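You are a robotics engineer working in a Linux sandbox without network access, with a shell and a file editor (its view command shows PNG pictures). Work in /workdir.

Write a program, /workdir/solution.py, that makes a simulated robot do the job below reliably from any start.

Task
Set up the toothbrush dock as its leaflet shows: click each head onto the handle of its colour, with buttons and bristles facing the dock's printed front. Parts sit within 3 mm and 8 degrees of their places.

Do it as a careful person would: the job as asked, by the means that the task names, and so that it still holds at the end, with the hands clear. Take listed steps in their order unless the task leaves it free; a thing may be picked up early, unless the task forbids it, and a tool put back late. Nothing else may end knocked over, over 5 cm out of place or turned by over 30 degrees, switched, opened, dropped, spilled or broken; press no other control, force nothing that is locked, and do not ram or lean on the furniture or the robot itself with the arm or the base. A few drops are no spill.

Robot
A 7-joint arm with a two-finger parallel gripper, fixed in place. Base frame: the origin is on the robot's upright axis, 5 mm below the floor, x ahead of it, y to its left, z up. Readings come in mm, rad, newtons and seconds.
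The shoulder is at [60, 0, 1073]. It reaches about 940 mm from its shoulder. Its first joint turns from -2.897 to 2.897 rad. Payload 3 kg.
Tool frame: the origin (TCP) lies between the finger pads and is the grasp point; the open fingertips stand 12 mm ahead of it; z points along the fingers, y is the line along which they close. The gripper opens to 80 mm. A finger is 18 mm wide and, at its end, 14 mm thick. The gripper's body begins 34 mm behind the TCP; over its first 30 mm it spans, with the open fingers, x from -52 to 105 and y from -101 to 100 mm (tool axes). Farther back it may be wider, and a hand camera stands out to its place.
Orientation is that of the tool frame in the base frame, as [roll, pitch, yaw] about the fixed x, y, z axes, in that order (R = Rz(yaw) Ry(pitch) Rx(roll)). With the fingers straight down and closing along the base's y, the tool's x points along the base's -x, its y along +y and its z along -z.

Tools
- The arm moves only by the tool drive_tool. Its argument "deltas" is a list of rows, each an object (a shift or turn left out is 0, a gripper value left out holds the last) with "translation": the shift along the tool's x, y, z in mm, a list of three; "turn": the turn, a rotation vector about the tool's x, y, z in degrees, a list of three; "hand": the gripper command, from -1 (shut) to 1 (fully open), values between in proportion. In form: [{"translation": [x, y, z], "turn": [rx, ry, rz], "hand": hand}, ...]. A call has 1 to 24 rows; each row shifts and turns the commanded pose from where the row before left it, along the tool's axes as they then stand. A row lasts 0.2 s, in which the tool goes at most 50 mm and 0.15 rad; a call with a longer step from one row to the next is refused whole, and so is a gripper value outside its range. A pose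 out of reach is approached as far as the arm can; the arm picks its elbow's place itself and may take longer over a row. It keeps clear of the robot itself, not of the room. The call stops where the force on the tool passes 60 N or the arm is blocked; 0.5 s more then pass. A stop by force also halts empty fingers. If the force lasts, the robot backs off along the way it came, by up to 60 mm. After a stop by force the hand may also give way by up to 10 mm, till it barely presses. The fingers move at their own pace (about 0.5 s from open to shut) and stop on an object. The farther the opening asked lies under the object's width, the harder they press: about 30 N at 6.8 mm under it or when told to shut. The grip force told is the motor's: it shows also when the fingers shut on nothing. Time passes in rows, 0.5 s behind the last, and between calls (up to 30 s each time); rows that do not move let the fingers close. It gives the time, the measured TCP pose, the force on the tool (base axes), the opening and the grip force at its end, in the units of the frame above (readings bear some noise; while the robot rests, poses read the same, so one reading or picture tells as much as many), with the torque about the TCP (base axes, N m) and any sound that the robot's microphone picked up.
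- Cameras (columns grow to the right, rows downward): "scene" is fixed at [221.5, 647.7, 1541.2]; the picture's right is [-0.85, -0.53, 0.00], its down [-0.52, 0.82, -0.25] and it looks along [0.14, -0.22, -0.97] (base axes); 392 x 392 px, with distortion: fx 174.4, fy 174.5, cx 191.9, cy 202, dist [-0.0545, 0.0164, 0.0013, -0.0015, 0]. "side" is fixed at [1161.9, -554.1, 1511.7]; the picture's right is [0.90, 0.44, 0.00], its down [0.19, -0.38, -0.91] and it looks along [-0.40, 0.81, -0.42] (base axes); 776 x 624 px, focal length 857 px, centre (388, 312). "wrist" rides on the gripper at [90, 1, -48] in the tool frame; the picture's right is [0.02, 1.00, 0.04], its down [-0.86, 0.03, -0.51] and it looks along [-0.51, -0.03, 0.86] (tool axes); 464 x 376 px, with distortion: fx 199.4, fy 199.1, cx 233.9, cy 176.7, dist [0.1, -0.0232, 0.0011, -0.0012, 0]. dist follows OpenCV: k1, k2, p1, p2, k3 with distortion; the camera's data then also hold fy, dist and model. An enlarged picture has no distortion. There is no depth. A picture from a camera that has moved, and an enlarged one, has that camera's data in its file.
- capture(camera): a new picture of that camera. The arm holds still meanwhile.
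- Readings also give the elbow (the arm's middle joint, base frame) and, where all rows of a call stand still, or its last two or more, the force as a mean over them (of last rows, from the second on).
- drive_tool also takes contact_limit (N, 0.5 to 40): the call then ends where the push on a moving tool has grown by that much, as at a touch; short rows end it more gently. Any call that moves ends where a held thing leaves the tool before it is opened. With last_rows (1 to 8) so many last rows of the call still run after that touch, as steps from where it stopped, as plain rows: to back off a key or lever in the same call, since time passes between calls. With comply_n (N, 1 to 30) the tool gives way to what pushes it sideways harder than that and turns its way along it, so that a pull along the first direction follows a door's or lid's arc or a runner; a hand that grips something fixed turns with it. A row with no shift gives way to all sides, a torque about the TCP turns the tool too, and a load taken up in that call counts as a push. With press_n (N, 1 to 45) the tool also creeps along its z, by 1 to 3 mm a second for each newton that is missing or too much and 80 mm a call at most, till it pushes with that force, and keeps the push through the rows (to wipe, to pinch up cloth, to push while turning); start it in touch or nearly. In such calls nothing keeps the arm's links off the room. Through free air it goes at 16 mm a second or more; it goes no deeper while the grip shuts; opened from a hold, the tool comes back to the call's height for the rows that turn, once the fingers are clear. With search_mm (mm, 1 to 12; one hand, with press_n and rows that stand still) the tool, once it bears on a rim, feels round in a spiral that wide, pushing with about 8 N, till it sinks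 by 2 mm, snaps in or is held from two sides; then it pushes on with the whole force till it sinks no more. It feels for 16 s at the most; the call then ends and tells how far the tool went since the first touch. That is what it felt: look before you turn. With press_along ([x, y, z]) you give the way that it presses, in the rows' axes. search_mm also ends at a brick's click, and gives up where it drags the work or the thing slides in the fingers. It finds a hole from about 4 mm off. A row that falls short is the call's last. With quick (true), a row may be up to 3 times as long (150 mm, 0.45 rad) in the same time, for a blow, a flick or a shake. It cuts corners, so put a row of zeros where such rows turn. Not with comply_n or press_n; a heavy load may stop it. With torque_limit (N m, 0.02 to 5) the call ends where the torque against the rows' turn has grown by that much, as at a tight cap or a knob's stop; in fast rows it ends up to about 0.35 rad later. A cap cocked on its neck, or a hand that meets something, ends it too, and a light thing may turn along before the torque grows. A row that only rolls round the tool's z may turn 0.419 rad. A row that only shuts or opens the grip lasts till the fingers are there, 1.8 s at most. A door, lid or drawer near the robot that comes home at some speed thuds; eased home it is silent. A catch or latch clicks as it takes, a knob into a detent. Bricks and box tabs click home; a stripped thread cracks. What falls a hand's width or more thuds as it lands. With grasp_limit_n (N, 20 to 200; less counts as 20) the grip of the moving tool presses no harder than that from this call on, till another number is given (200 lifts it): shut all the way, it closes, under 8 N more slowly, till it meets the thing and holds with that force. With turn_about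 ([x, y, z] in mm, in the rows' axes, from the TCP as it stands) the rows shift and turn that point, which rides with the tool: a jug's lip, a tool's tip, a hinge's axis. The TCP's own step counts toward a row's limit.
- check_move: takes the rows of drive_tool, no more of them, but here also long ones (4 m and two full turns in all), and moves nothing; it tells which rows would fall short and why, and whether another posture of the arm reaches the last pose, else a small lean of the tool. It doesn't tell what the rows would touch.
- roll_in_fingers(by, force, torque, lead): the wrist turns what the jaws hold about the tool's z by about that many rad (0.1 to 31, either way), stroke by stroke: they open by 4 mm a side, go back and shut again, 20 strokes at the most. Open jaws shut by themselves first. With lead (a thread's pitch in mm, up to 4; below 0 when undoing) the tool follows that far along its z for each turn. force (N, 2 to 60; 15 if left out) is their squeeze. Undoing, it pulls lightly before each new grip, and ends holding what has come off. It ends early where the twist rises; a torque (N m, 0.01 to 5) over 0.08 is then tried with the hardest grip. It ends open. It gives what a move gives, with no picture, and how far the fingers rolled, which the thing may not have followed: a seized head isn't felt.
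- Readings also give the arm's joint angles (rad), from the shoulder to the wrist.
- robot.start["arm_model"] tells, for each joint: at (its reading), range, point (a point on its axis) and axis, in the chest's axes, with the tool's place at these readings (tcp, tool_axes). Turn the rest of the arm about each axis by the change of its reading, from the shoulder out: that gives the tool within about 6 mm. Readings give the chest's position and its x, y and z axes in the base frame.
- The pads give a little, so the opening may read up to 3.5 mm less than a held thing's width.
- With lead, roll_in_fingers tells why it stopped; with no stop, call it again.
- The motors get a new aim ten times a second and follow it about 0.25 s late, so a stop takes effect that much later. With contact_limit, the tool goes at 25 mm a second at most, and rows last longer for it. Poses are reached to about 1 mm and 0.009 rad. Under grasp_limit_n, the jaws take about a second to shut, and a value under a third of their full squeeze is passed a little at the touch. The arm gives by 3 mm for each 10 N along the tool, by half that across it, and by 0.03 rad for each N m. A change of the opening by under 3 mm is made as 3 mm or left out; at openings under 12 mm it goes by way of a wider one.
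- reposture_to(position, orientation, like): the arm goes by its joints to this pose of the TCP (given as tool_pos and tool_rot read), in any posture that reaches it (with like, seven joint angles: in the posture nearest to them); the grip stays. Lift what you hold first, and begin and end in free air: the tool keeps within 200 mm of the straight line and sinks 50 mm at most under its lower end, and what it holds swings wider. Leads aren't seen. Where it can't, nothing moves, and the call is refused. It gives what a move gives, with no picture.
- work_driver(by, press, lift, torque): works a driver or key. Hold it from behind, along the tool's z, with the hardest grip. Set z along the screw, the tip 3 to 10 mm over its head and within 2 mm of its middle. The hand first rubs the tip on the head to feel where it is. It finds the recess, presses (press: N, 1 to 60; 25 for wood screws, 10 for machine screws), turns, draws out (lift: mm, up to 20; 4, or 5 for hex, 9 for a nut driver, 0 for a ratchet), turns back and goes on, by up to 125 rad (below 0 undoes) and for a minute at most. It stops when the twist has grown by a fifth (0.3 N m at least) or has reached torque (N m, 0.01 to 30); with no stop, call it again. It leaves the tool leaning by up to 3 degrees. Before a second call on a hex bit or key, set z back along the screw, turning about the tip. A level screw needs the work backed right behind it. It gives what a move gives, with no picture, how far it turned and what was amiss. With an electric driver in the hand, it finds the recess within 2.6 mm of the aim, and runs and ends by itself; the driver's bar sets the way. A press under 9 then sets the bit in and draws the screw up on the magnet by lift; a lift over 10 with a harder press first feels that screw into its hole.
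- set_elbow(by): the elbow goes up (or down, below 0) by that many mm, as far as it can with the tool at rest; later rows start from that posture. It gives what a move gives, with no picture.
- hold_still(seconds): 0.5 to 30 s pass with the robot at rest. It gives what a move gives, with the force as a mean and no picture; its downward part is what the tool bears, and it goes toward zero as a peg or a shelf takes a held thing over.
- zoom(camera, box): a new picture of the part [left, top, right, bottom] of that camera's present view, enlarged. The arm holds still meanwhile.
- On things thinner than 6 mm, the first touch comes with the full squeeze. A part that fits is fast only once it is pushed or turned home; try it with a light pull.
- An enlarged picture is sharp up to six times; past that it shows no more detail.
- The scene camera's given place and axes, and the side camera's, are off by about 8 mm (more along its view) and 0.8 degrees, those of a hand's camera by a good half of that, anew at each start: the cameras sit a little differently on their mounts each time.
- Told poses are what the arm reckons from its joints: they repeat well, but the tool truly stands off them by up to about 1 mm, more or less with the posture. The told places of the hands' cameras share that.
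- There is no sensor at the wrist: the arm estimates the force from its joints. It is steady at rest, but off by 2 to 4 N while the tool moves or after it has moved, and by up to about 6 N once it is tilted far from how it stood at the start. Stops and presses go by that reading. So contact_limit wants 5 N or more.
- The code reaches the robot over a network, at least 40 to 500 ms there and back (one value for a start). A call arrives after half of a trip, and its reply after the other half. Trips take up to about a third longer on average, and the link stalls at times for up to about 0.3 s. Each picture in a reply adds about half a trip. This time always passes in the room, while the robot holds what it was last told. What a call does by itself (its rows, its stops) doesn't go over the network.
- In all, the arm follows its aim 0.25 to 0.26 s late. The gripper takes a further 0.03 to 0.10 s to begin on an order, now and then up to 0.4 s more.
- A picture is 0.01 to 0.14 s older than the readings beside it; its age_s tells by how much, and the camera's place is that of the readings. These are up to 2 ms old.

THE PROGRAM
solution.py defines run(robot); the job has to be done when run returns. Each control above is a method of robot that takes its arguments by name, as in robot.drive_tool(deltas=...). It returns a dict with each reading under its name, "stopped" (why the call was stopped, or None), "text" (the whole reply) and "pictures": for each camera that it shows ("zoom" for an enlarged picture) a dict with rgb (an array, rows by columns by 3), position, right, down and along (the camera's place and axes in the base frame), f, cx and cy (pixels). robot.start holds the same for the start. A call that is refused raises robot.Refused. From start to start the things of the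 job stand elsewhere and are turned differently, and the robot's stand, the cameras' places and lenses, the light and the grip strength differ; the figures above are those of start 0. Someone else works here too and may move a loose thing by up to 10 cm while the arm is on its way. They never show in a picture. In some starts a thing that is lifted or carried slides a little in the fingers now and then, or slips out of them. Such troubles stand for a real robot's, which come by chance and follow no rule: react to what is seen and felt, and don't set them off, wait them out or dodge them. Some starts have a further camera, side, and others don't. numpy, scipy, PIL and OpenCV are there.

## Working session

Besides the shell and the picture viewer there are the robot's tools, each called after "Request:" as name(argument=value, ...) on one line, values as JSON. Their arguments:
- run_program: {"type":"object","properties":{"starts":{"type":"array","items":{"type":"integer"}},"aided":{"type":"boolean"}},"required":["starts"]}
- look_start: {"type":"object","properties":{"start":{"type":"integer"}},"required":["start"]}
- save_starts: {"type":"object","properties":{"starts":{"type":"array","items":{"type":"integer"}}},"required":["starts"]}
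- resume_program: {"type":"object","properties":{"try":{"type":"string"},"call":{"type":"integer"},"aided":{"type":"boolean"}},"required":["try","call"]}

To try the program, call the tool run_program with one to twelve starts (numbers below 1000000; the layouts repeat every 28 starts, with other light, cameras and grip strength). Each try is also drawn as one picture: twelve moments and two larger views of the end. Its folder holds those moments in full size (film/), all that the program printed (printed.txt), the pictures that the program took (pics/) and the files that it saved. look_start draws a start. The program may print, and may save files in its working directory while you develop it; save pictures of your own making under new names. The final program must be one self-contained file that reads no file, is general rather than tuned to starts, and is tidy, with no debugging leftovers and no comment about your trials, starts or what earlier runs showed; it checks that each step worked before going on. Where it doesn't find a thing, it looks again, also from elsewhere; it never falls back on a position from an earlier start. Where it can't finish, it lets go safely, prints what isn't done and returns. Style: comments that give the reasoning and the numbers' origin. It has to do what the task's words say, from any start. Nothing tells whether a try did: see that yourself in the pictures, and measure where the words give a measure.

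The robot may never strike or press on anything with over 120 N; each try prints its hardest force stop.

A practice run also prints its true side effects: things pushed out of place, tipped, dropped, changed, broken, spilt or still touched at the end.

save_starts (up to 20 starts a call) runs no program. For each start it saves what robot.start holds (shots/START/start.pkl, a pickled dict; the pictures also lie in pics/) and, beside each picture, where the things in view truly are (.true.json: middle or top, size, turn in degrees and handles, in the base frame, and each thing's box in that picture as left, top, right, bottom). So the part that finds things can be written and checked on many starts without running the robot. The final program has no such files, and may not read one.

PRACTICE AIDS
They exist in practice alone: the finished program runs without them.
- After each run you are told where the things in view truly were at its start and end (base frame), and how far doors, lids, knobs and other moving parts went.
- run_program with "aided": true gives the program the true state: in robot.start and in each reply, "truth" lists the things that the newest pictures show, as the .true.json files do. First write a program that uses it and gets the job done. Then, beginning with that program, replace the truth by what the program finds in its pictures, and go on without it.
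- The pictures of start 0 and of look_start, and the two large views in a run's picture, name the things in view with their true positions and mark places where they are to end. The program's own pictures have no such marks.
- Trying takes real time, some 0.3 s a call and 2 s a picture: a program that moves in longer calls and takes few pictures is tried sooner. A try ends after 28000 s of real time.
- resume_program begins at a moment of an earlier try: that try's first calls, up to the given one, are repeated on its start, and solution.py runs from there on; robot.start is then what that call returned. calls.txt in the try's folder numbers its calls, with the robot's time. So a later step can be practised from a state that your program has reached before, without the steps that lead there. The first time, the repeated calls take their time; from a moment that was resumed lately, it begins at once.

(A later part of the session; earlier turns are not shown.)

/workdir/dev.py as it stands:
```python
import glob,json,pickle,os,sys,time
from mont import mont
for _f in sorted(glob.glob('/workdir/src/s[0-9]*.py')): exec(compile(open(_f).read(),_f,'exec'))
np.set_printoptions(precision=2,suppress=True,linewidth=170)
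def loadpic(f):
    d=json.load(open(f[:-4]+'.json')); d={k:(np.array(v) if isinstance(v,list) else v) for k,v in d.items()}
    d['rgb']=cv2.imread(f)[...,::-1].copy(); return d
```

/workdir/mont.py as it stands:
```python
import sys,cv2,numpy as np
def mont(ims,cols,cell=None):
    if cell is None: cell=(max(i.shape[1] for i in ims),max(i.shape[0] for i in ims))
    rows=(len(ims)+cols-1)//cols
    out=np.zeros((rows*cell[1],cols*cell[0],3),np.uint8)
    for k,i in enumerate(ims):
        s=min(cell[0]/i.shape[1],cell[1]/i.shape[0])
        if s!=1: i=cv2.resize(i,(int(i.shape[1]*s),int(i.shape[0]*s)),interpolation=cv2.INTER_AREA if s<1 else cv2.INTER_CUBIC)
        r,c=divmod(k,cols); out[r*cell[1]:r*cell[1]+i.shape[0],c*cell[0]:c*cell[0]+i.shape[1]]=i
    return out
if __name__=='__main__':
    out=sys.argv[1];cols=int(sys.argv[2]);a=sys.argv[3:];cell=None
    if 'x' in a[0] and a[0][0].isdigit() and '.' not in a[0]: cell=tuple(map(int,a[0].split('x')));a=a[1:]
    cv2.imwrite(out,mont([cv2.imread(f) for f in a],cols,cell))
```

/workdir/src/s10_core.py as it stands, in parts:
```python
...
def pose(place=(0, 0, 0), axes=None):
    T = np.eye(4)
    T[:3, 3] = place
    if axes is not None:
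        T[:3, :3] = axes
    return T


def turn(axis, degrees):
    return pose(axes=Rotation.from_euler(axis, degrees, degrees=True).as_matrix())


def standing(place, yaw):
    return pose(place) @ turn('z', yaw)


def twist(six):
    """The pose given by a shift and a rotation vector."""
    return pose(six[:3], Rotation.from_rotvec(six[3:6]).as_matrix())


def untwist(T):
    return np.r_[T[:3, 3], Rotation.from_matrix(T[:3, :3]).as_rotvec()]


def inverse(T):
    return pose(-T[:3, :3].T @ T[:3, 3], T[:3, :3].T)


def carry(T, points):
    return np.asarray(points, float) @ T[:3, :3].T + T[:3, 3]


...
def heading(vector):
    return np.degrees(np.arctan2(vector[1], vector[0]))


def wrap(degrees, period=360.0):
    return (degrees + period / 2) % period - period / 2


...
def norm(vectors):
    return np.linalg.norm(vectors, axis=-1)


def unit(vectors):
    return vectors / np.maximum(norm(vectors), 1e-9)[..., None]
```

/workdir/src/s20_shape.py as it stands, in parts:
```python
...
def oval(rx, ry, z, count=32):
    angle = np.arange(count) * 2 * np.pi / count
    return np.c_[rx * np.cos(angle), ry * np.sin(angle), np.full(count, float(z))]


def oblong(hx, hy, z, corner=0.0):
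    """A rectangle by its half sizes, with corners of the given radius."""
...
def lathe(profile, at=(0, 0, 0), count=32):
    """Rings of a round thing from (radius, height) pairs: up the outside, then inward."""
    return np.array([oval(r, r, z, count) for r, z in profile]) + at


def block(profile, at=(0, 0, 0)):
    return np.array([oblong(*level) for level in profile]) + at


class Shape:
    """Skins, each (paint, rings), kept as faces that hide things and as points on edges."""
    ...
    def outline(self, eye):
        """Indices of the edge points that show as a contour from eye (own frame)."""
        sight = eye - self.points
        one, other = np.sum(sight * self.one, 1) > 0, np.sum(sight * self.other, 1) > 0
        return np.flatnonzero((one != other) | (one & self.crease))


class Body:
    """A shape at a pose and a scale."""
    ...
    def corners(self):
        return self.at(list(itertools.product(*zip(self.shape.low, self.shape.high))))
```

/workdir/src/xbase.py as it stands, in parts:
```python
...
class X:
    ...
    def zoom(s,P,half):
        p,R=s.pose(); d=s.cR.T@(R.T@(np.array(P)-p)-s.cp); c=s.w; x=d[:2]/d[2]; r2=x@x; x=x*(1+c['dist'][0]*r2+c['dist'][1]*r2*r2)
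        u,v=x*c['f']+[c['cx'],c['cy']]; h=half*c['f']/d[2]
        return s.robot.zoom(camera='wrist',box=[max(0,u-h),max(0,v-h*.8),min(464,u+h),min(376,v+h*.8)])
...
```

View /workdir/v/a.png

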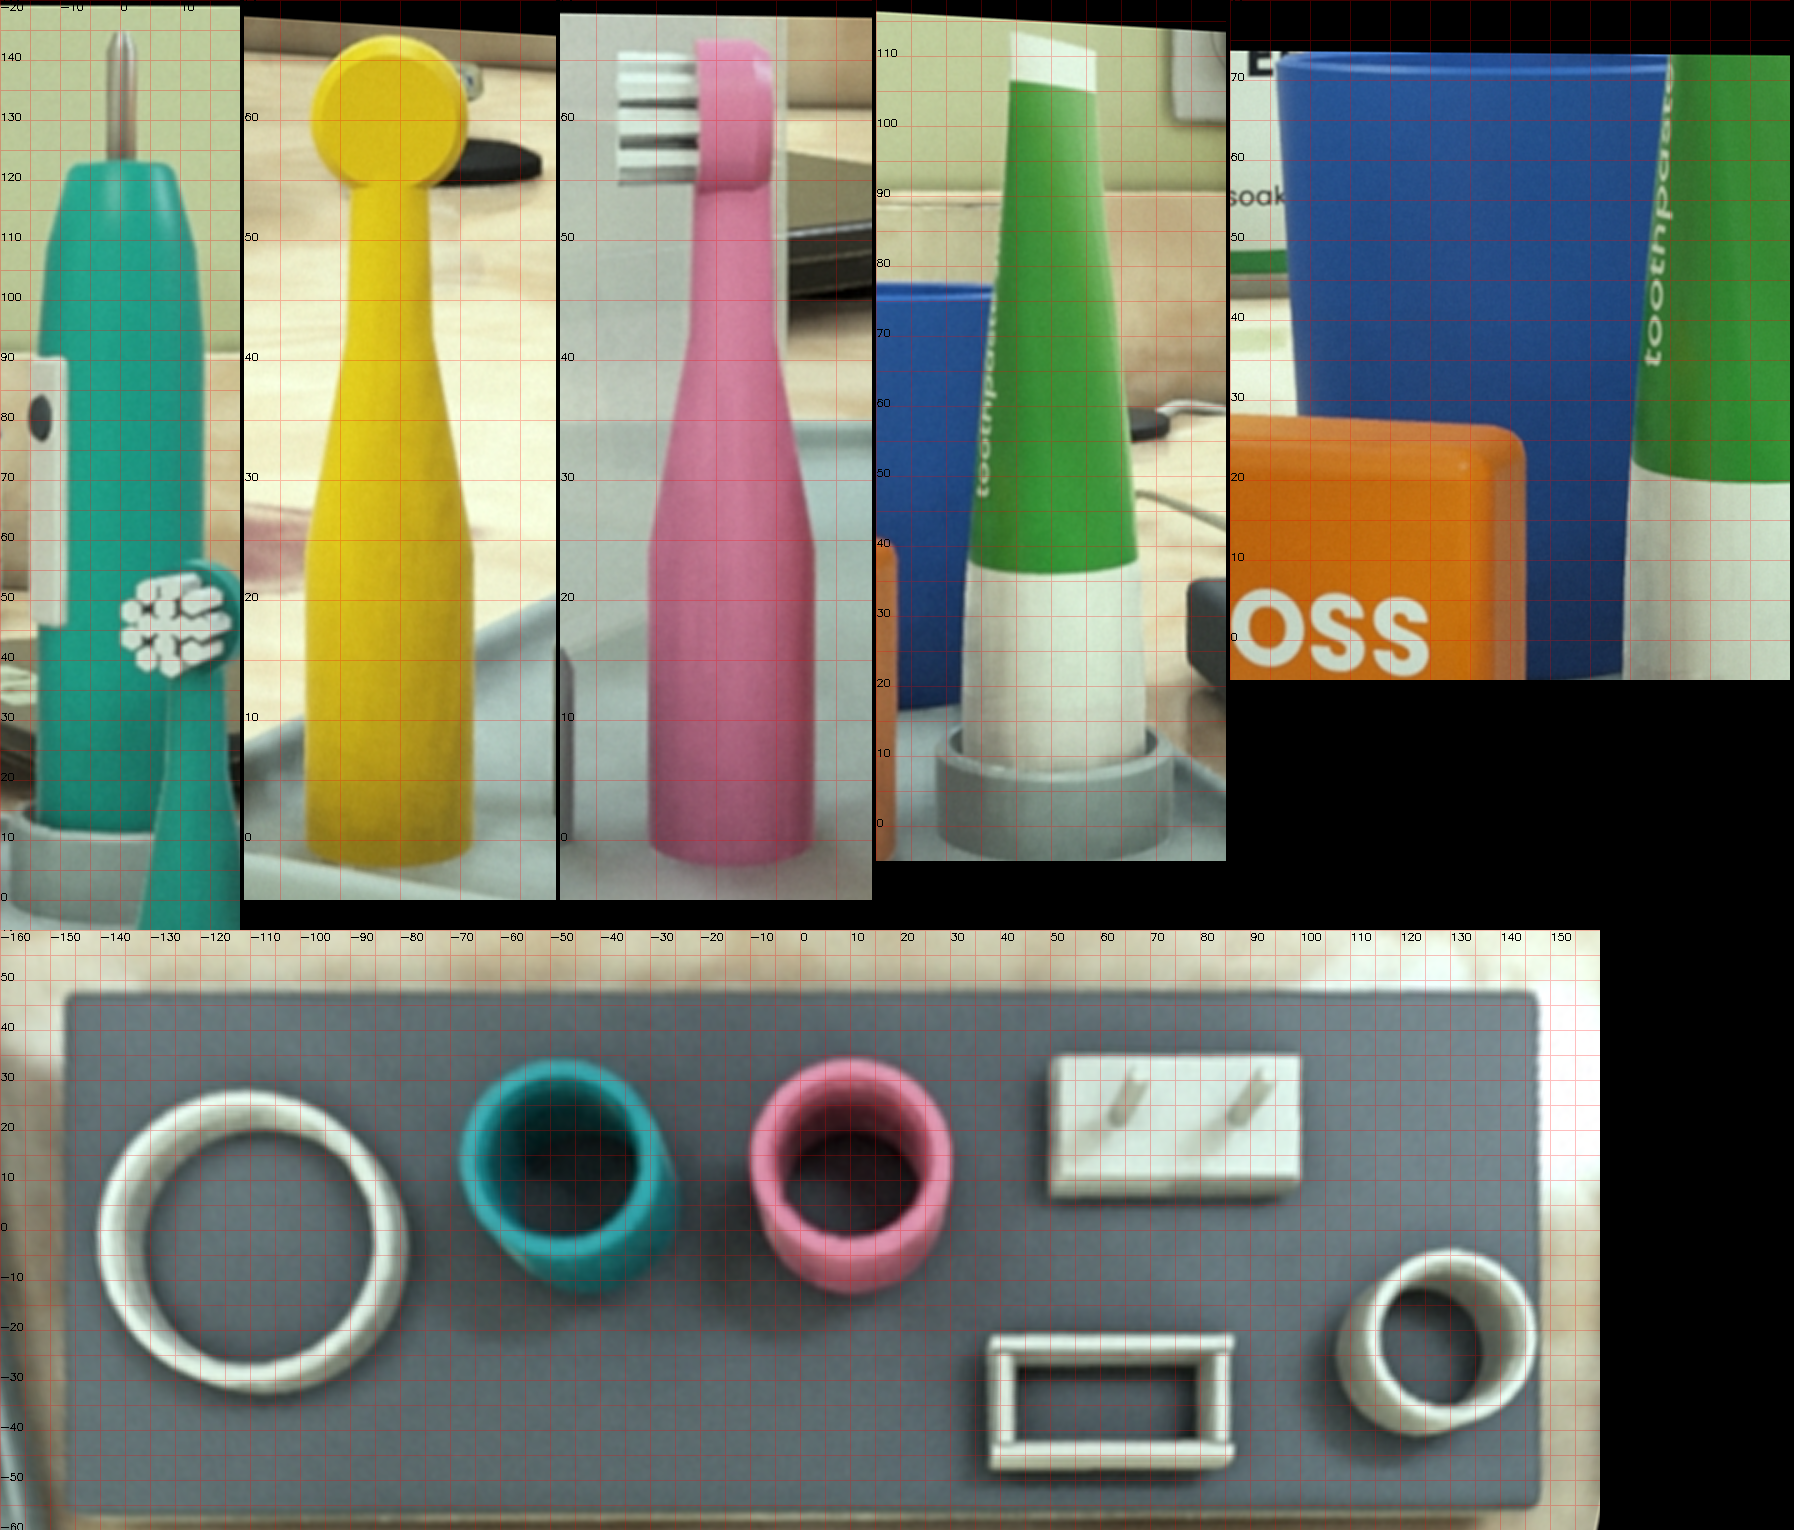

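```bash
cd /workdir; cat > src/s30_view.py <<'E'
# ----------------------------------------------------------------------------
# Pictures, and fitting shapes to their edges
# ----------------------------------------------------------------------------

# Hue, hue tolerance (degrees) and least saturation of each plastic. The tolerances
# leave room for a colour cast yet keep neighbouring hues and pale stone apart.
HUES = {'yellow': (50, 14, 0.62), 'orange': (23, 13, 0.66), 'pink': (337, 22, 0.27),
        'teal': (180, 24, 0.42), 'blue': (220, 16, 0.45), 'green': (122, 26, 0.42)}


def painted(rgb, paint):
    """From 0 to 1: how well each pixel (values 0 to 255) has this plastic's colour."""
    hsv = cv2.cvtColor(np.float32(rgb), cv2.COLOR_RGB2HSV)
    hue, tolerance, saturation = HUES[paint]
    return (np.clip((tolerance - abs(wrap(hsv[..., 0] - hue))) / 6 + 0.5, 0, 1)
            * np.clip((hsv[..., 1] - saturation) / 0.14 + 0.5, 0, 1)
            * np.clip((hsv[..., 2] - 22) / 16, 0, 1))


def sample(image, uv):
    """Pixel values at an array (rows, columns, 2) of places."""
    uv = np.float32(uv)
    return np.concatenate([cv2.remap(image, uv[k:k + 30000], None, cv2.INTER_LINEAR,
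                                     borderMode=cv2.BORDER_REPLICATE)
                           for k in range(0, len(uv), 30000)])  # remap's limit on rows


class View:
    """An enlarged (hence undistorted) picture with its camera."""

    def __init__(self, picture, mount=np.eye(4), fingers=()):
        self.rgb = cv2.GaussianBlur(np.float32(picture['rgb']), (0, 0), 0.8)
        self.size = np.array(self.rgb.shape[1::-1])
        self.f = picture['f']
        self.centre = np.array([picture['cx'], picture['cy']]) - 0.5  # told from the pixels' corner
        self.told = pose(picture['position'],
                         np.c_[picture['right'], picture['down'], picture['along']])
        self.T = self.told @ mount
        self.fingers = list(fingers)
        self.masks = {}

    @property
    def eye(self):
        return self.T[:3, 3]

    def project(self, points, T=None):
        local = carry(inverse(self.T if T is None else T), points)
        depth = np.maximum(local[..., 2], 1.0)
        return local[..., :2] / depth[..., None] * self.f + self.centre, depth

    def ray(self, uv):
        flat = (np.asarray(uv, float) - self.centre) / self.f
        return unit(np.concatenate([flat, np.ones_like(flat[..., :1])], -1) @ self.T[:3, :3].T)

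    def on_level(self, uv, z):
        ray = self.ray(uv)
        return self.eye + ray * ((z - self.eye[2]) / ray[..., 2:])

    def inside(self, uv, border=2):
        return np.all((uv >= border) & (uv <= self.size - 1 - border), -1)

    def mask(self, paint):
        if paint not in self.masks:
            self.masks[paint] = painted(self.rgb, paint)
        return self.masks[paint]

    def shows(self, points, bodies, slack=1.0):
        """Which points are in the picture and not over `slack` mm behind a body or finger."""
        uv, depth = self.project(points)
        seen = self.inside(uv) & (depth > 1)
        for body in [*bodies, *self.fingers]:
            box = self.project(body.corners())[0]
            near = np.flatnonzero(seen & np.all((uv >= box.min(0) - 1) & (uv <= box.max(0) + 1), 1))
            if not len(near):
                continue
            quad, far = self.project(body.at(body.shape.quads))
            one, other = quad[:, 2] - quad[:, 0], quad[:, 3] - quad[:, 1]
            facing = (one[:, 0] * other[:, 1] < one[:, 1] * other[:, 0]) & (far.min(1) > 1)
            quad, far = quad[facing], far[facing]
            low, high, (u, v) = quad.min(1), quad.max(1), uv[near].T[..., None]
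            i, j = np.nonzero((u >= low[:, 0]) & (u <= high[:, 0]) & (v >= low[:, 1]) & (v <= high[:, 1]))
            for triangle in ([0, 1, 2], [0, 2, 3]):
                spokes = quad[j][:, triangle] - uv[near[i], None]
                a, b = np.roll(spokes, -1, 1), np.roll(spokes, -2, 1)
                share = a[..., 1] * b[..., 0] - a[..., 0] * b[..., 1]
                hit = share.sum(1) / np.maximum((share / far[j][:, triangle]).sum(1), 1e-12)
                covers = np.all(share >= 0, 1) & (share.sum(1) > 1e-6) & (hit < depth[near[i]] - slack)
                seen[near[i[covers]]] = False
        return seen


class Edges:
    """A body's contour points in a view, each with the picture's edge found across it."""

    def __init__(self, view, body, others, reach):
        shape = body.shape
        k = shape.outline(body.own(view.eye))
        k = k[shape.paint[k] != 'unused']
        k = k[view.shows(body.at(shape.points[k]), [body, *others])]
        uv, depth = view.project(body.at(shape.points[k]))
        along = view.project(body.at(shape.points[k] + 0.1 * shape.along[k]))[0] - uv
        out = view.project(body.at(shape.points[k] + 0.1 * shape.outward[k]))[0] - uv
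        # An edge that points at the camera crowds its points: weigh them by the length shown.
        shown = np.minimum(norm(along) * depth / view.f / 0.1, 1)
        along = unit(along)
        across = along[:, ::-1] * [1, -1]
        across *= np.where(np.sum(across * out, 1) < 0, -1, 1)[:, None]
        offset, trust = np.zeros((2, len(k)))
        if len(k):
            half = int(np.clip(reach * view.f / np.median(depth), 2, 70))
            offset, trust = self.search(view, uv, along, across, half, shape.paint[k])
        self.view, self.index, self.across, self.shown = view, k, across, shown
        self.found = uv + offset[:, None] * across
        self.weight = trust * shown * view.inside(self.found)
        self.mm = depth / view.f

    @staticmethod
    def search(view, uv, along, across, half, paints):
        """The sub-pixel offset of the best edge on each line, and how far to trust it."""
        steps = np.arange(-half - 4, half + 5)
        line = uv[:, None] + steps[None, :, None] * across[:, None]
        rgb = np.mean([sample(view.rgb, line + side * along[:, None]) for side in (-1.5, 0, 1.5)], 0)
        change = np.gradient(rgb, axis=1)
        slope = norm(change)
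        gate = np.ones_like(slope)
        for paint in set(paints):
            rows = paints == paint
            if paint in HUES:    # the plastic's colour has to end there
                share = painted(rgb[rows], paint)
                inner = np.maximum(np.roll(share, 2, 1), np.roll(share, 4, 1))
                outer = np.minimum(np.roll(share, -2, 1), np.roll(share, -4, 1))
                gate[rows] = np.clip(1.5 * (inner - outer), 0, 1)
            elif paint == 'light':    # white on the dark plate
                gate[rows] = change[rows].sum(2) < 0
        peak = (slope >= np.roll(slope, 1, 1)) & (slope > np.roll(slope, -1, 1)) & (abs(steps) <= half)
        strength = gate * peak * slope / (slope + 6)    # picture grain makes slopes of 1 to 2
        best = np.argmax(strength * (1 - 0.4 * (steps / half) ** 2), 1).clip(1, len(steps) - 2)
        rows = np.arange(len(uv))
        a, b, c = (slope[rows, best + d] for d in (-1, 0, 1))
        fine = np.clip(0.5 * (c - a) / np.maximum(2 * b - a - c, 1e-6), -0.5, 0.5)
        return steps[best] + fine, np.clip(2 * strength[rows, best] - 0.3, 0, 1)

    def misses(self, body, camera=None):
        """By how many mm each contour point misses its edge."""
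        uv = self.view.project(body.at(body.shape.points[self.index]), camera)[0]
        return np.sum((uv - self.found) * self.across, 1) * self.mm


def solve(misses, weight, x, spread, tolerance, rounds=4):
    """Robust least squares; each x is expected to lie within its spread of zero."""
    for _ in range(rounds):
        miss = misses(x)
        slope = np.array([(misses(x + step) - miss) / 1e-3 for step in np.diag(spread) * 1e-3]).T
        # Neighbouring points share their errors, so about ten of them count as one.
        w = weight / (1 + (miss / tolerance) ** 2) ** 2 / tolerance ** 2 / 10
        normal = slope.T @ (w[:, None] * slope) + np.eye(len(x))
        x = x - spread * np.linalg.solve(normal, slope.T @ (w * miss) + x / spread)
    return x


def fit(body, views, others, spread, reaches=(4, 2, 1, 0.7), frame=None):
    """The body moved onto the edges of the views.

    spread: how far it may be off in shift (3, mm), turn (3, rad) and relative scale,
    along the axes of `frame` (by default level axes through its foot)."""
    frame = pose(body.T[:3, 3]) if frame is None else frame
    spread = np.array(spread, float)
    free = np.flatnonzero(spread)

    def trial(x):
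        full = np.zeros(7)
        full[free] = x
        return Body(body.shape, frame @ twist(full) @ inverse(frame) @ body.T, body.scale * (1 + full[6]))

    def misses(x):
        moved = trial(x)
        return np.concatenate([e.misses(moved) for e in edges])

    x = np.zeros(len(free))
    for reach in reaches:
        edges = [Edges(view, trial(x), others, reach) for view in views]
        x = solve(misses, np.concatenate([e.weight for e in edges]), x, spread[free], 0.7 * reach)
    return trial(x)


def agreement(body, views, others, within=0.8):
    """The share of a body's visible contour that has an edge of the right kind close by."""
    met = total = 0.0
    for view in views:
        edges = Edges(view, body, others, 1.5 * within)
        close = abs(edges.misses(body)) < np.maximum(within, 1.2 * edges.mm)
        met += np.sum(np.minimum(2 * edges.weight, edges.shown) * close)
        total += np.sum(edges.shown)
    return met / (total + 8)    # a handful of points proves nothing


E
cat >> dev.py <<'E'
def draw(view,bodies,others=(),z=1,reach=1.5,crop=False):
    im=cv2.resize(np.uint8(view.rgb[...,::-1].clip(0,255)),None,fx=z,fy=z,interpolation=cv2.INTER_CUBIC)
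    for b in bodies:
        e=Edges(view,b,[o for o in [*others,*bodies] if o is not b],reach)
        uv=view.project(b.at(b.shape.points[e.index]))[0]; m=e.misses(b)
        for p,w,mm in zip(uv,e.weight,m):
            cv2.circle(im,tuple(np.int32(((p+.5)*z-.5)*16)),10,(0,255,0) if w>.1 and abs(mm)<.5 else (0,0,255),-1,cv2.LINE_AA,4)
    return im
E
cat > /tmp/g.py <<'E'
import sys; sys.path.insert(0,'/workdir')
from dev import *
fs=sorted(glob.glob('/workdir/runs/004_start5/pics/*zoom.png'))[:27]
x0=np.load('/workdir/v/m004.npy')
V=[View(loadpic(f),twist(x0)) for f in fs]
G=dict(top=20,cx=-112,cy=0,co=30.5,ci=26,ch=30, tx=-46,ty=10,so=19.5,si=15.5,sh=42,px=10,py=10, ux=126,uy=-20,uo=17,ui=14.5,uh=36, fx=62,fy=-33,fa=24,fb=12.5,fc=20.5,fd=9.5,fh=32, bx=76,by=24,ba=25,bb=13,bh=28,pd=12,pr=2.2,ph=46)
def build(g):
    t=g['top'];c=.6
    def ring(x,y,o,i,h): return lathe([(o,t),(o,h-c),(o-c,h),(i+c,h),(i,h-c),(i,t)],(x,y,0),48)
    return [('unused',block([(155,55,0),(155,55,t),(0,0,t)])),
      ('light',ring(*[g[k] for k in('cx','cy','co','ci','ch')])),('teal',ring(*[g[k] for k in('tx','ty','so','si','sh')])),('pink',ring(*[g[k] for k in('px','py','so','si','sh')])),
      ('light',ring(*[g[k] for k in('ux','uy','uo','ui','uh')])),
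      ('light',block([(g['fa'],g['fb'],t),(g['fa'],g['fb'],g['fh']-c),(g['fa']-c,g['fb']-c,g['fh']),(g['fc']+c,g['fd']+c,g['fh']),(g['fc'],g['fd'],g['fh']-c),(g['fc'],g['fd'],t)],(g['fx'],g['fy'],0))),
      ('light',block([(g['ba'],g['bb'],t),(g['ba'],g['bb'],g['bh']-c),(g['ba']-c,g['bb']-c,g['bh']),(0,0,g['bh'])],(g['bx'],g['by'],0))),
      *[('any',lathe([(g['pr'],g['bh']),(g['pr'],g['ph']-2),(1.2,g['ph']),(0,g['ph'])],(g['bx']+d*g['pd'],g['by'],0),16)) for d in(-1,1)]]
keys=list(G); g0=np.array([G[k] for k in keys],float); n=len(keys)
# keep sampling fixed: monkeypatch ceil via cached counts
_ceil=np.ceil; cache=[]
def shp(g,fresh):
    it=iter(list(cache))
    if fresh: cache.clear()
    def c(a):
        if fresh: cache.append(_ceil(a)); return cache[-1]
        return next(it)
    np.ceil=c; s=Shape(*build(dict(zip(keys,g)))); np.ceil=_ceil; return s
for perpose in (0,1):
  x=np.zeros(n+6+6*9+2); spread=np.r_[np.full(n,5),[5]*3,[.01]*3,np.tile([.3]*3+[.001]*3,9)*(1 if perpose else 1e-3),.003,.003]
  def st(x,fresh=False): return Body(shp(g0+x[:n],fresh),standing([664,219,817],-56)@twist(np.r_[0,0,0,x[-2:],0]),326/310)
  cams=lambda x:[v.told@twist(x0+x[n:n+6]+x[n+6+6*(i//3):n+12+6*(i//3)]) for i,v in enumerate(V)]
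  for reach in (3,2,1,.6,.5):
    b=st(x,True)
    for v,c in zip(V,cams(x)): v.T=c
    E=[Edges(v,b,[],reach) for v in V]
    def mi(x):
        b=st(x); return np.concatenate([e.misses(b,c) for e,c in zip(E,cams(x))])
    w=np.concatenate([e.weight for e in E]); x=solve(mi,w,x,spread,.7*reach,2); m=mi(x)
  print(np.median(abs(m[w>.3])),{k:round(float(v),2) for k,v in zip(keys,g0+x[:n])},(x0+x[n:n+6])*[1,1,1,1e3,1e3,1e3],x[-2:]*1e3)
cv2.imwrite('/workdir/v/a.png',mont([draw(V[i],[st(x,True)],z=1.3) for i in (1,2,4,7,22,24)],3))
E
time python3 /tmp/g.py
```

```text
0.12077283241333947 {'top': 20.48, 'cx': -112.03, 'cy': -0.59, 'co': 29.52, 'ci': 25.45, 'ch': 28.44, 'tx': -45.21, 'ty': 9.73, 'so': 19.0, 'si': 14.71, 'sh': 42.38, 'px': 9.74, 'py': 9.93, 'ux': 127.84, 'uy': -21.55, 'uo': 17.06, 'ui': 13.72, 'uh': 34.44, 'fx': 61.9, 'fy': -32.86, 'fa': 23.81, 'fb': 12.8, 'fc': 19.79, 'fd': 8.83, 'fh': 30.01, 'bx': 75.65, 'by': 24.19, 'ba': 24.86, 'bb': 12.9, 'bh': 28.03, 'pd': 11.99, 'pr': 2.33, 'ph': 46.87} [-0.65 -0.98 -4.41  7.9  -5.32  0.59] [1.4  2.07]
0.10057914501901236 {'top': 20.65, 'cx': -111.82, 'cy': -0.3, 'co': 29.47, 'ci': 25.42, 'ch': 28.66, 'tx': -45.07, 'ty': 9.81, 'so': 18.97, 'si': 14.68, 'sh': 42.52, 'px': 9.83, 'py': 9.84, 'ux': 127.64, 'uy': -21.94, 'uo': 17.01, 'ui': 13.72, 'uh': 34.64, 'fx': 61.79, 'fy': -33.04, 'fa': 23.79, 'fb': 12.75, 'fc': 19.79, 'fd': 8.84, 'fh': 30.34, 'bx': 75.65, 'by': 23.86, 'ba': 24.8, 'bb': 12.87, 'bh': 28.28, 'pd': 11.98, 'pr': 2.33, 'ph': 46.98} [-0.55 -1.07 -4.19  7.49 -5.76  3.42] [1.2  2.65]
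real	0m13.188s
user	0m15.248s
sys	0m0.196s
```

View /workdir/v/a.png

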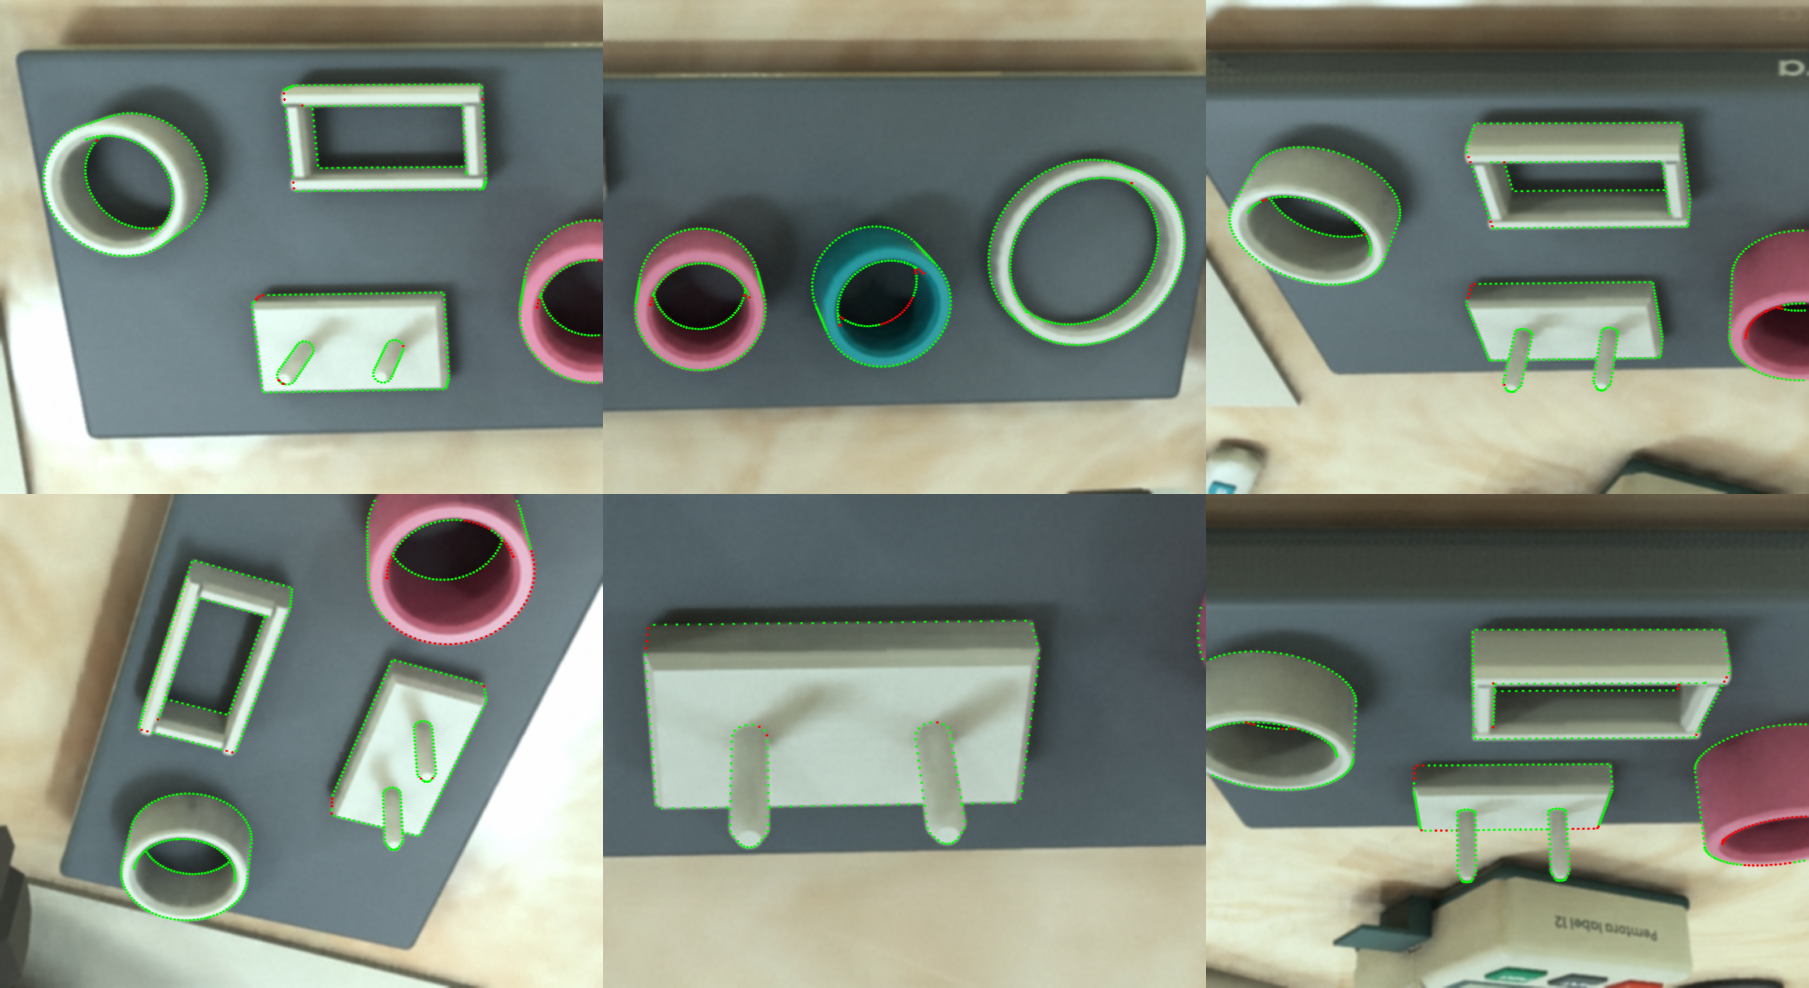

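```bash
cd /workdir
cat > src/s25_models.py <<'E'
# ----------------------------------------------------------------------------
# The product, measured from enlarged pictures for a dock 310 mm long. The whole
# set shares one scale, which is measured anew in each run. Every frame has its
# origin under the thing's middle, z up, and the front toward -y.
# ----------------------------------------------------------------------------

PLATE = 20.0       # the dock's top
TRAY_FLOOR = 4.0   # the tray's floor over the counter


def collar(x, y, inner, outer, top, foot=PLATE):
    return lathe([(outer, foot), (outer, top - 0.6), (outer - 0.6, top), (inner + 0.6, top),
                  (inner, top - 0.6), (inner, foot)], (x, y, 0), 48)


def facing_front(profile, height):
    """Rings of a round thing whose axis points to the front at this height."""
    return carry(pose((0, 0, height)) @ turn('x', 90), lathe(profile, count=24))


DOCK = Shape(
    ('unused', block([(155, 55, 0), (155, 55, PLATE), (0, 0, PLATE)])),
    ('light', collar(-112, 0, 25.5, 29.5, 28)),
    ('teal', collar(-45, 10, 14.7, 19, 42)),
    ('pink', collar(10, 10, 14.7, 19, 42)),
    ('light', collar(128, -22, 13.7, 17, 34)),
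    ('light', block([(23.8, 12.8, PLATE), (23.8, 12.8, 29.2), (23, 12, 30), (20.6, 9.6, 30),
                     (19.8, 8.8, 29.2), (19.8, 8.8, PLATE)], (62, -33, 0))),
    ('light', block([(24.9, 12.9, PLATE), (24.9, 12.9, 26.5), (23.9, 11.9, 28), (0, 0, 28)], (76, 24, 0))),
    *[('any', lathe([(2.35, 28), (2.35, 44), (1.2, 46), (0, 46)], (x, 24, 0), 16)) for x in (64, 88)],
    spacing=3)


def head_shape(paint):
    return Shape(
        (paint, lathe([(0, 0), (6.9, 0), (7, 24), (3.6, 42), (3.2, 55)])),
        (paint, facing_front([(0, -3.5), (5.3, -3.5), (6.5, -2), (6.5, 2.7), (0, 2.7)], 60)),
        ('any', facing_front([(5.4, 2.7), (5.4, 9.3), (0, 9.3)], 60)),
        spacing=1)


def handle_shape(paint):
    return Shape(
        (paint, lathe([(0, 0), (12.5, 0), (14, 2), (14, 95), (12.5, 108), (9, 121), (8, 122), (0, 122)])),
        ('any', lathe([(2.5, 122), (2.5, 141.5), (1.2, 144), (0, 144)], count=16)),
        ('any', carry(pose((0, 0, 68)) @ turn('x', 90), block([(5, 22, 13), (5, 22, 14.6), (0, 0, 14.6)]))))


CUP = Shape(('blue', lathe([(0, 0), (24, 0), (28.5, 72), (26.5, 72), (22, 3), (0, 3)], count=48)))
FLOSS = Shape(('orange', block([(0.1, 0.1, 0, 0.1), (16, 5, 0, 0.5), (18.2, 7.2, 0.8, 2.2), (19, 8, 3, 3),
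                                (19, 8, 41, 3), (18.2, 7.2, 43.2, 2.2), (16, 5, 44, 0.5), (0.1, 0.1, 44, 0.1)])))
TUBE = Shape(('any', np.array([oval(0, 0, 0), oval(13, 13, 0), oval(13, 13, 18), oval(14, 12, 38)])),
             ('green', np.array([oval(14, 12, 38), oval(17, 7.5, 72), oval(19.6, 1.6, 106)])),
             ('any', block([(20, 1, 106), (20, 1, 112), (0, 0, 112)])))
COVER = Shape(('any', block([(28.5, 16.5, 0), (28.5, 16.5, 82), (0, 0, 82)])), creases=True)

# A finger with its pad's face at y = 0, in the tool's axes; a little oversize, since it
# serves to mask what the finger hides.
FINGER = Shape(('unused', np.array([oblong(hx, (y1 - y0) / 2, z) + (0, (y0 + y1) / 2, 0) for hx, y0, y1, z in (
    (12, 7, 27, -34), (12, 7, 27, -22), (12, 15, 27, -21.9), (10.5, 8, 17, -7.1), (10, -0.8, 16, -7),
    (10, -0.8, 16, 13), (0, 8, 8, 13))])), spacing=20)


E
cat > src/s40_arm.py <<'E'
# ----------------------------------------------------------------------------
# The arm
# ----------------------------------------------------------------------------

class Trouble(Exception):
    """A step did not work out; the message says how."""


def hand_pose(place, yaw, tilt=0.0):
    """Fingers down and the camera looking along `yaw`; tilt swings the fingers that way."""
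    return standing(place, yaw) @ turn('y', 180 - tilt)


class Arm:
    """Moves by absolute poses, and a model of what the arm can reach."""

    def __init__(self, robot):
        self.robot, self.reply = robot, robot.start
        self.aim = self.T    # rows add to the commanded pose, which differs a little from the told one
        self.opening = self.width
        model = robot.start['arm_model']
        joints, axes = np.array(model['point']), np.array(model['axis'])
        self.shoulder = robot.start['chest position'] + joints[0]
        self.upper, self.fore = norm(joints[3] - joints[1]), norm(joints[4] - joints[3])
        self.crank = np.arccos(unit(joints[4] - joints[3]) @ axes[4])
        hand = model['tcp'] - joints[5]
        self.hand_length = hand @ axes[6]
        self.hand_offset = norm(hand - self.hand_length * axes[6])
        self.roll_range = np.degrees(model['range'][6])

    @property
    def T(self):
        return pose(self.reply['tool_pos'], Rotation.from_euler('xyz', self.reply['tool_rot']).as_matrix())

    @property
    def width(self):
        return self.reply['width']

    @property
    def force(self):
        return np.array(self.reply.get('mean force', self.reply['force']))

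    def bearing(self, place):
        return heading(place - self.shoulder)

    def wrist(self, T):
        """With the elbow up: the wrist's centre, the forearm's axis, and the way from there to the hand."""
        z = T[:3, 2]
        root = T[:3, 3] - self.hand_length * z
        forearm = unit((root - self.shoulder) * [1, 1, 0])
        for _ in range(4):
            aside = unit(forearm - (forearm @ z) * z)
            centre = root - self.hand_offset * aside
            span = centre - self.shoulder
            length = norm(span)
            corner = (self.fore ** 2 + length ** 2 - self.upper ** 2) / (2 * self.fore * length)
            rise = np.arcsin(span[2] / length) - np.arccos(np.clip(corner, -1, 1)) - self.crank
            forearm = unit(span * [1, 1, 0]) * np.cos(rise) + UP * np.sin(rise)
        return centre, forearm, aside

    def spare(self, T):
        """Room to the nearest limit of stretch (mm) or of a wrist joint (degrees); under 0: none."""
        centre, forearm, aside = self.wrist(T)
        length = norm(centre - self.shoulder)
        bend = np.degrees(np.arccos(forearm @ T[:3, 2]))
        roll = np.degrees(np.arctan2(aside @ T[:3, 1], -aside @ T[:3, 0]))
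        low, high = self.roll_range
        return min(self.upper + self.fore - 4 - length,
                   length - 300,     # nearer, the arm folds against itself
                   bend - 15,        # a straight wrist is singular
                   (high - low) / 2 - 10 - abs(wrap(roll - (high + low) / 2)))

    def between(self, A, B, step=40.0, swing=0.13):
        """Poses from A (left out) to B, rolling the way round that the last joint allows."""
        ends = []
        for T in (A, B):
            axis = np.cross(-UP, T[:3, 2])
            tilt = unit(axis) * np.arctan2(norm(axis), -T[2, 2])
            middle = self.bearing(T[:3, 3]) - self.roll_range.mean()
            yaw = middle + wrap(heading(Rotation.from_rotvec(-tilt).apply(-T[:3, 0])) - middle)
            ends.append(np.r_[T[:3, 3], tilt, yaw])
        change = ends[1] - ends[0]
        angle = norm(change[3:6]) + abs(np.radians(change[6]))
        count = int(max(norm(change[:3]) / step, angle / swing)) + 1
        return [twist(s[:6]) @ hand_pose((0, 0, 0), s[6]) for s in np.linspace(*ends, count + 1)[1:]]

    def drive(self, poses, **options):
        """One row for each pose. Tells whether all of them ran."""
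        for first in range(0, len(poses), 24):
            rows = []
            for T in poses[first:first + 24]:
                step = untwist(inverse(self.aim) @ T)
                rows.append({'translation': step[:3].tolist(), 'turn': np.degrees(step[3:]).tolist()})
                self.aim = T
            self.reply = self.robot.drive_tool(deltas=rows, **options)
            if self.reply['stopped'] or 'out of reach' in self.reply['text']:
                self.aim = self.T
                return False
        return True

    def move(self, *goals, step=40.0, **options):
        poses = []
        for goal in goals:
            poses += self.between(poses[-1] if poses else self.aim, goal, step)
        return self.drive(poses, **options)

    def go(self, *goals, **options):
        if not self.move(*goals, **options):
            raise Trouble(f"a move ended early ({self.reply['stopped'] or 'out of reach'})")

    def jaws(self, opening, **options):
        self.opening = float(np.clip(opening, 0, 80))
        self.reply = self.robot.drive_tool(deltas=[{'hand': self.opening / 40 - 1}, {}, {}], **options)


E
cat > src/x2.py <<'E'
def run(robot):
    arm=Arm(robot); w=robot.start['pictures']['wrist']; cam=inverse(arm.T)@View(w).told
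    tr=[t for t in robot.start['truth'] if 'size' in t]
    dk=[t for t in tr if t['name']=='toothbrush dock'][0]; D=standing([*dk['centre'][:2],dk['foot_top_z'][0]],dk['yaw'])
    P=np.array([t['centre'] for t in tr if any(k in t['name'] for k in('head','handle','cover','floss','tube','cup'))])
    C=np.r_[cv2.minEnclosingCircle(np.float32(P[:,:2]))[0],D[2,3]+55]
    out=[]
    def zoom(tag,P=None,half=0):
        box=[0,0,464,376]
        if P is not None:
            d=carry(inverse(arm.T@cam),P); x=d[:2]/d[2]; r2=x@x; x=x*(1+w['dist'][0]*r2+w['dist'][1]*r2*r2)
            u,v=x*w['f']+[w['cx'],w['cy']]; h=half*w['f']/d[2]; box=[max(0,u-h),max(0,v-h*.8),min(464,u+h),min(376,v+h*.8)]
        r=robot.zoom(camera='wrist',box=box); out.append(dict(tag=tag,box=box,pic=r['pictures']['zoom'],T=arm.T,width=arm.width,truth=r['truth']))
    def look(P,yaw,tilt,incl,dist):
        for t,i in sorted(itertools.product(range(0,40,5),range(0,20,5)),key=sum):
            T=hand_pose((0,0,0),yaw,tilt); a=arm.bearing(P); T=turn('z',a)@turn('y',-t)@turn('z',-a)@T
            d=T[:3,:3]@[-np.sin(np.radians(incl+i)),0,np.cos(np.radians(incl+i))]
            T[:3,3]=P-d*dist-T[:3,:3]@cam[:3,3]
            if arm.spare(T)>3 and T[2,3]>D[2,3]+165: break
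        else: print('none',yaw); return False
        ok=arm.move(T); print(ok,t,i,round(arm.spare(T)),np.round(arm.T[:3,3]-T[:3,3],1),arm.reply['joint angles'],round(T[2,3]-D[2,3]))
        if not ok: print(arm.reply['text'])
        return True
    Q=carry(D,[-15,0,30]); y=dk['yaw']+90
    for dy,t,i,d in((0,0,22,290),(0,20,25,300),(-70,0,25,250),(80,0,25,250),(170,0,25,250)):
        if look(Q,y+dy,t,i,d): zoom('wide'); zoom('dock',Q,165)
    y=arm.bearing(C)
    for dy,t,i,d in((160,0,25,270),(80,0,30,270),(0,0,25,270),(0,15,30,300),(-80,0,30,270)):
        if look(C,y+dy,t,i,d): zoom('tray',C,185)
    pickle.dump(dict(views=out,start=robot.start),open('data.pkl','wb'))
import pickle
E
cat src/s[0-9]*.py src/x2.py > solution.py
```

```text
(no output)
```

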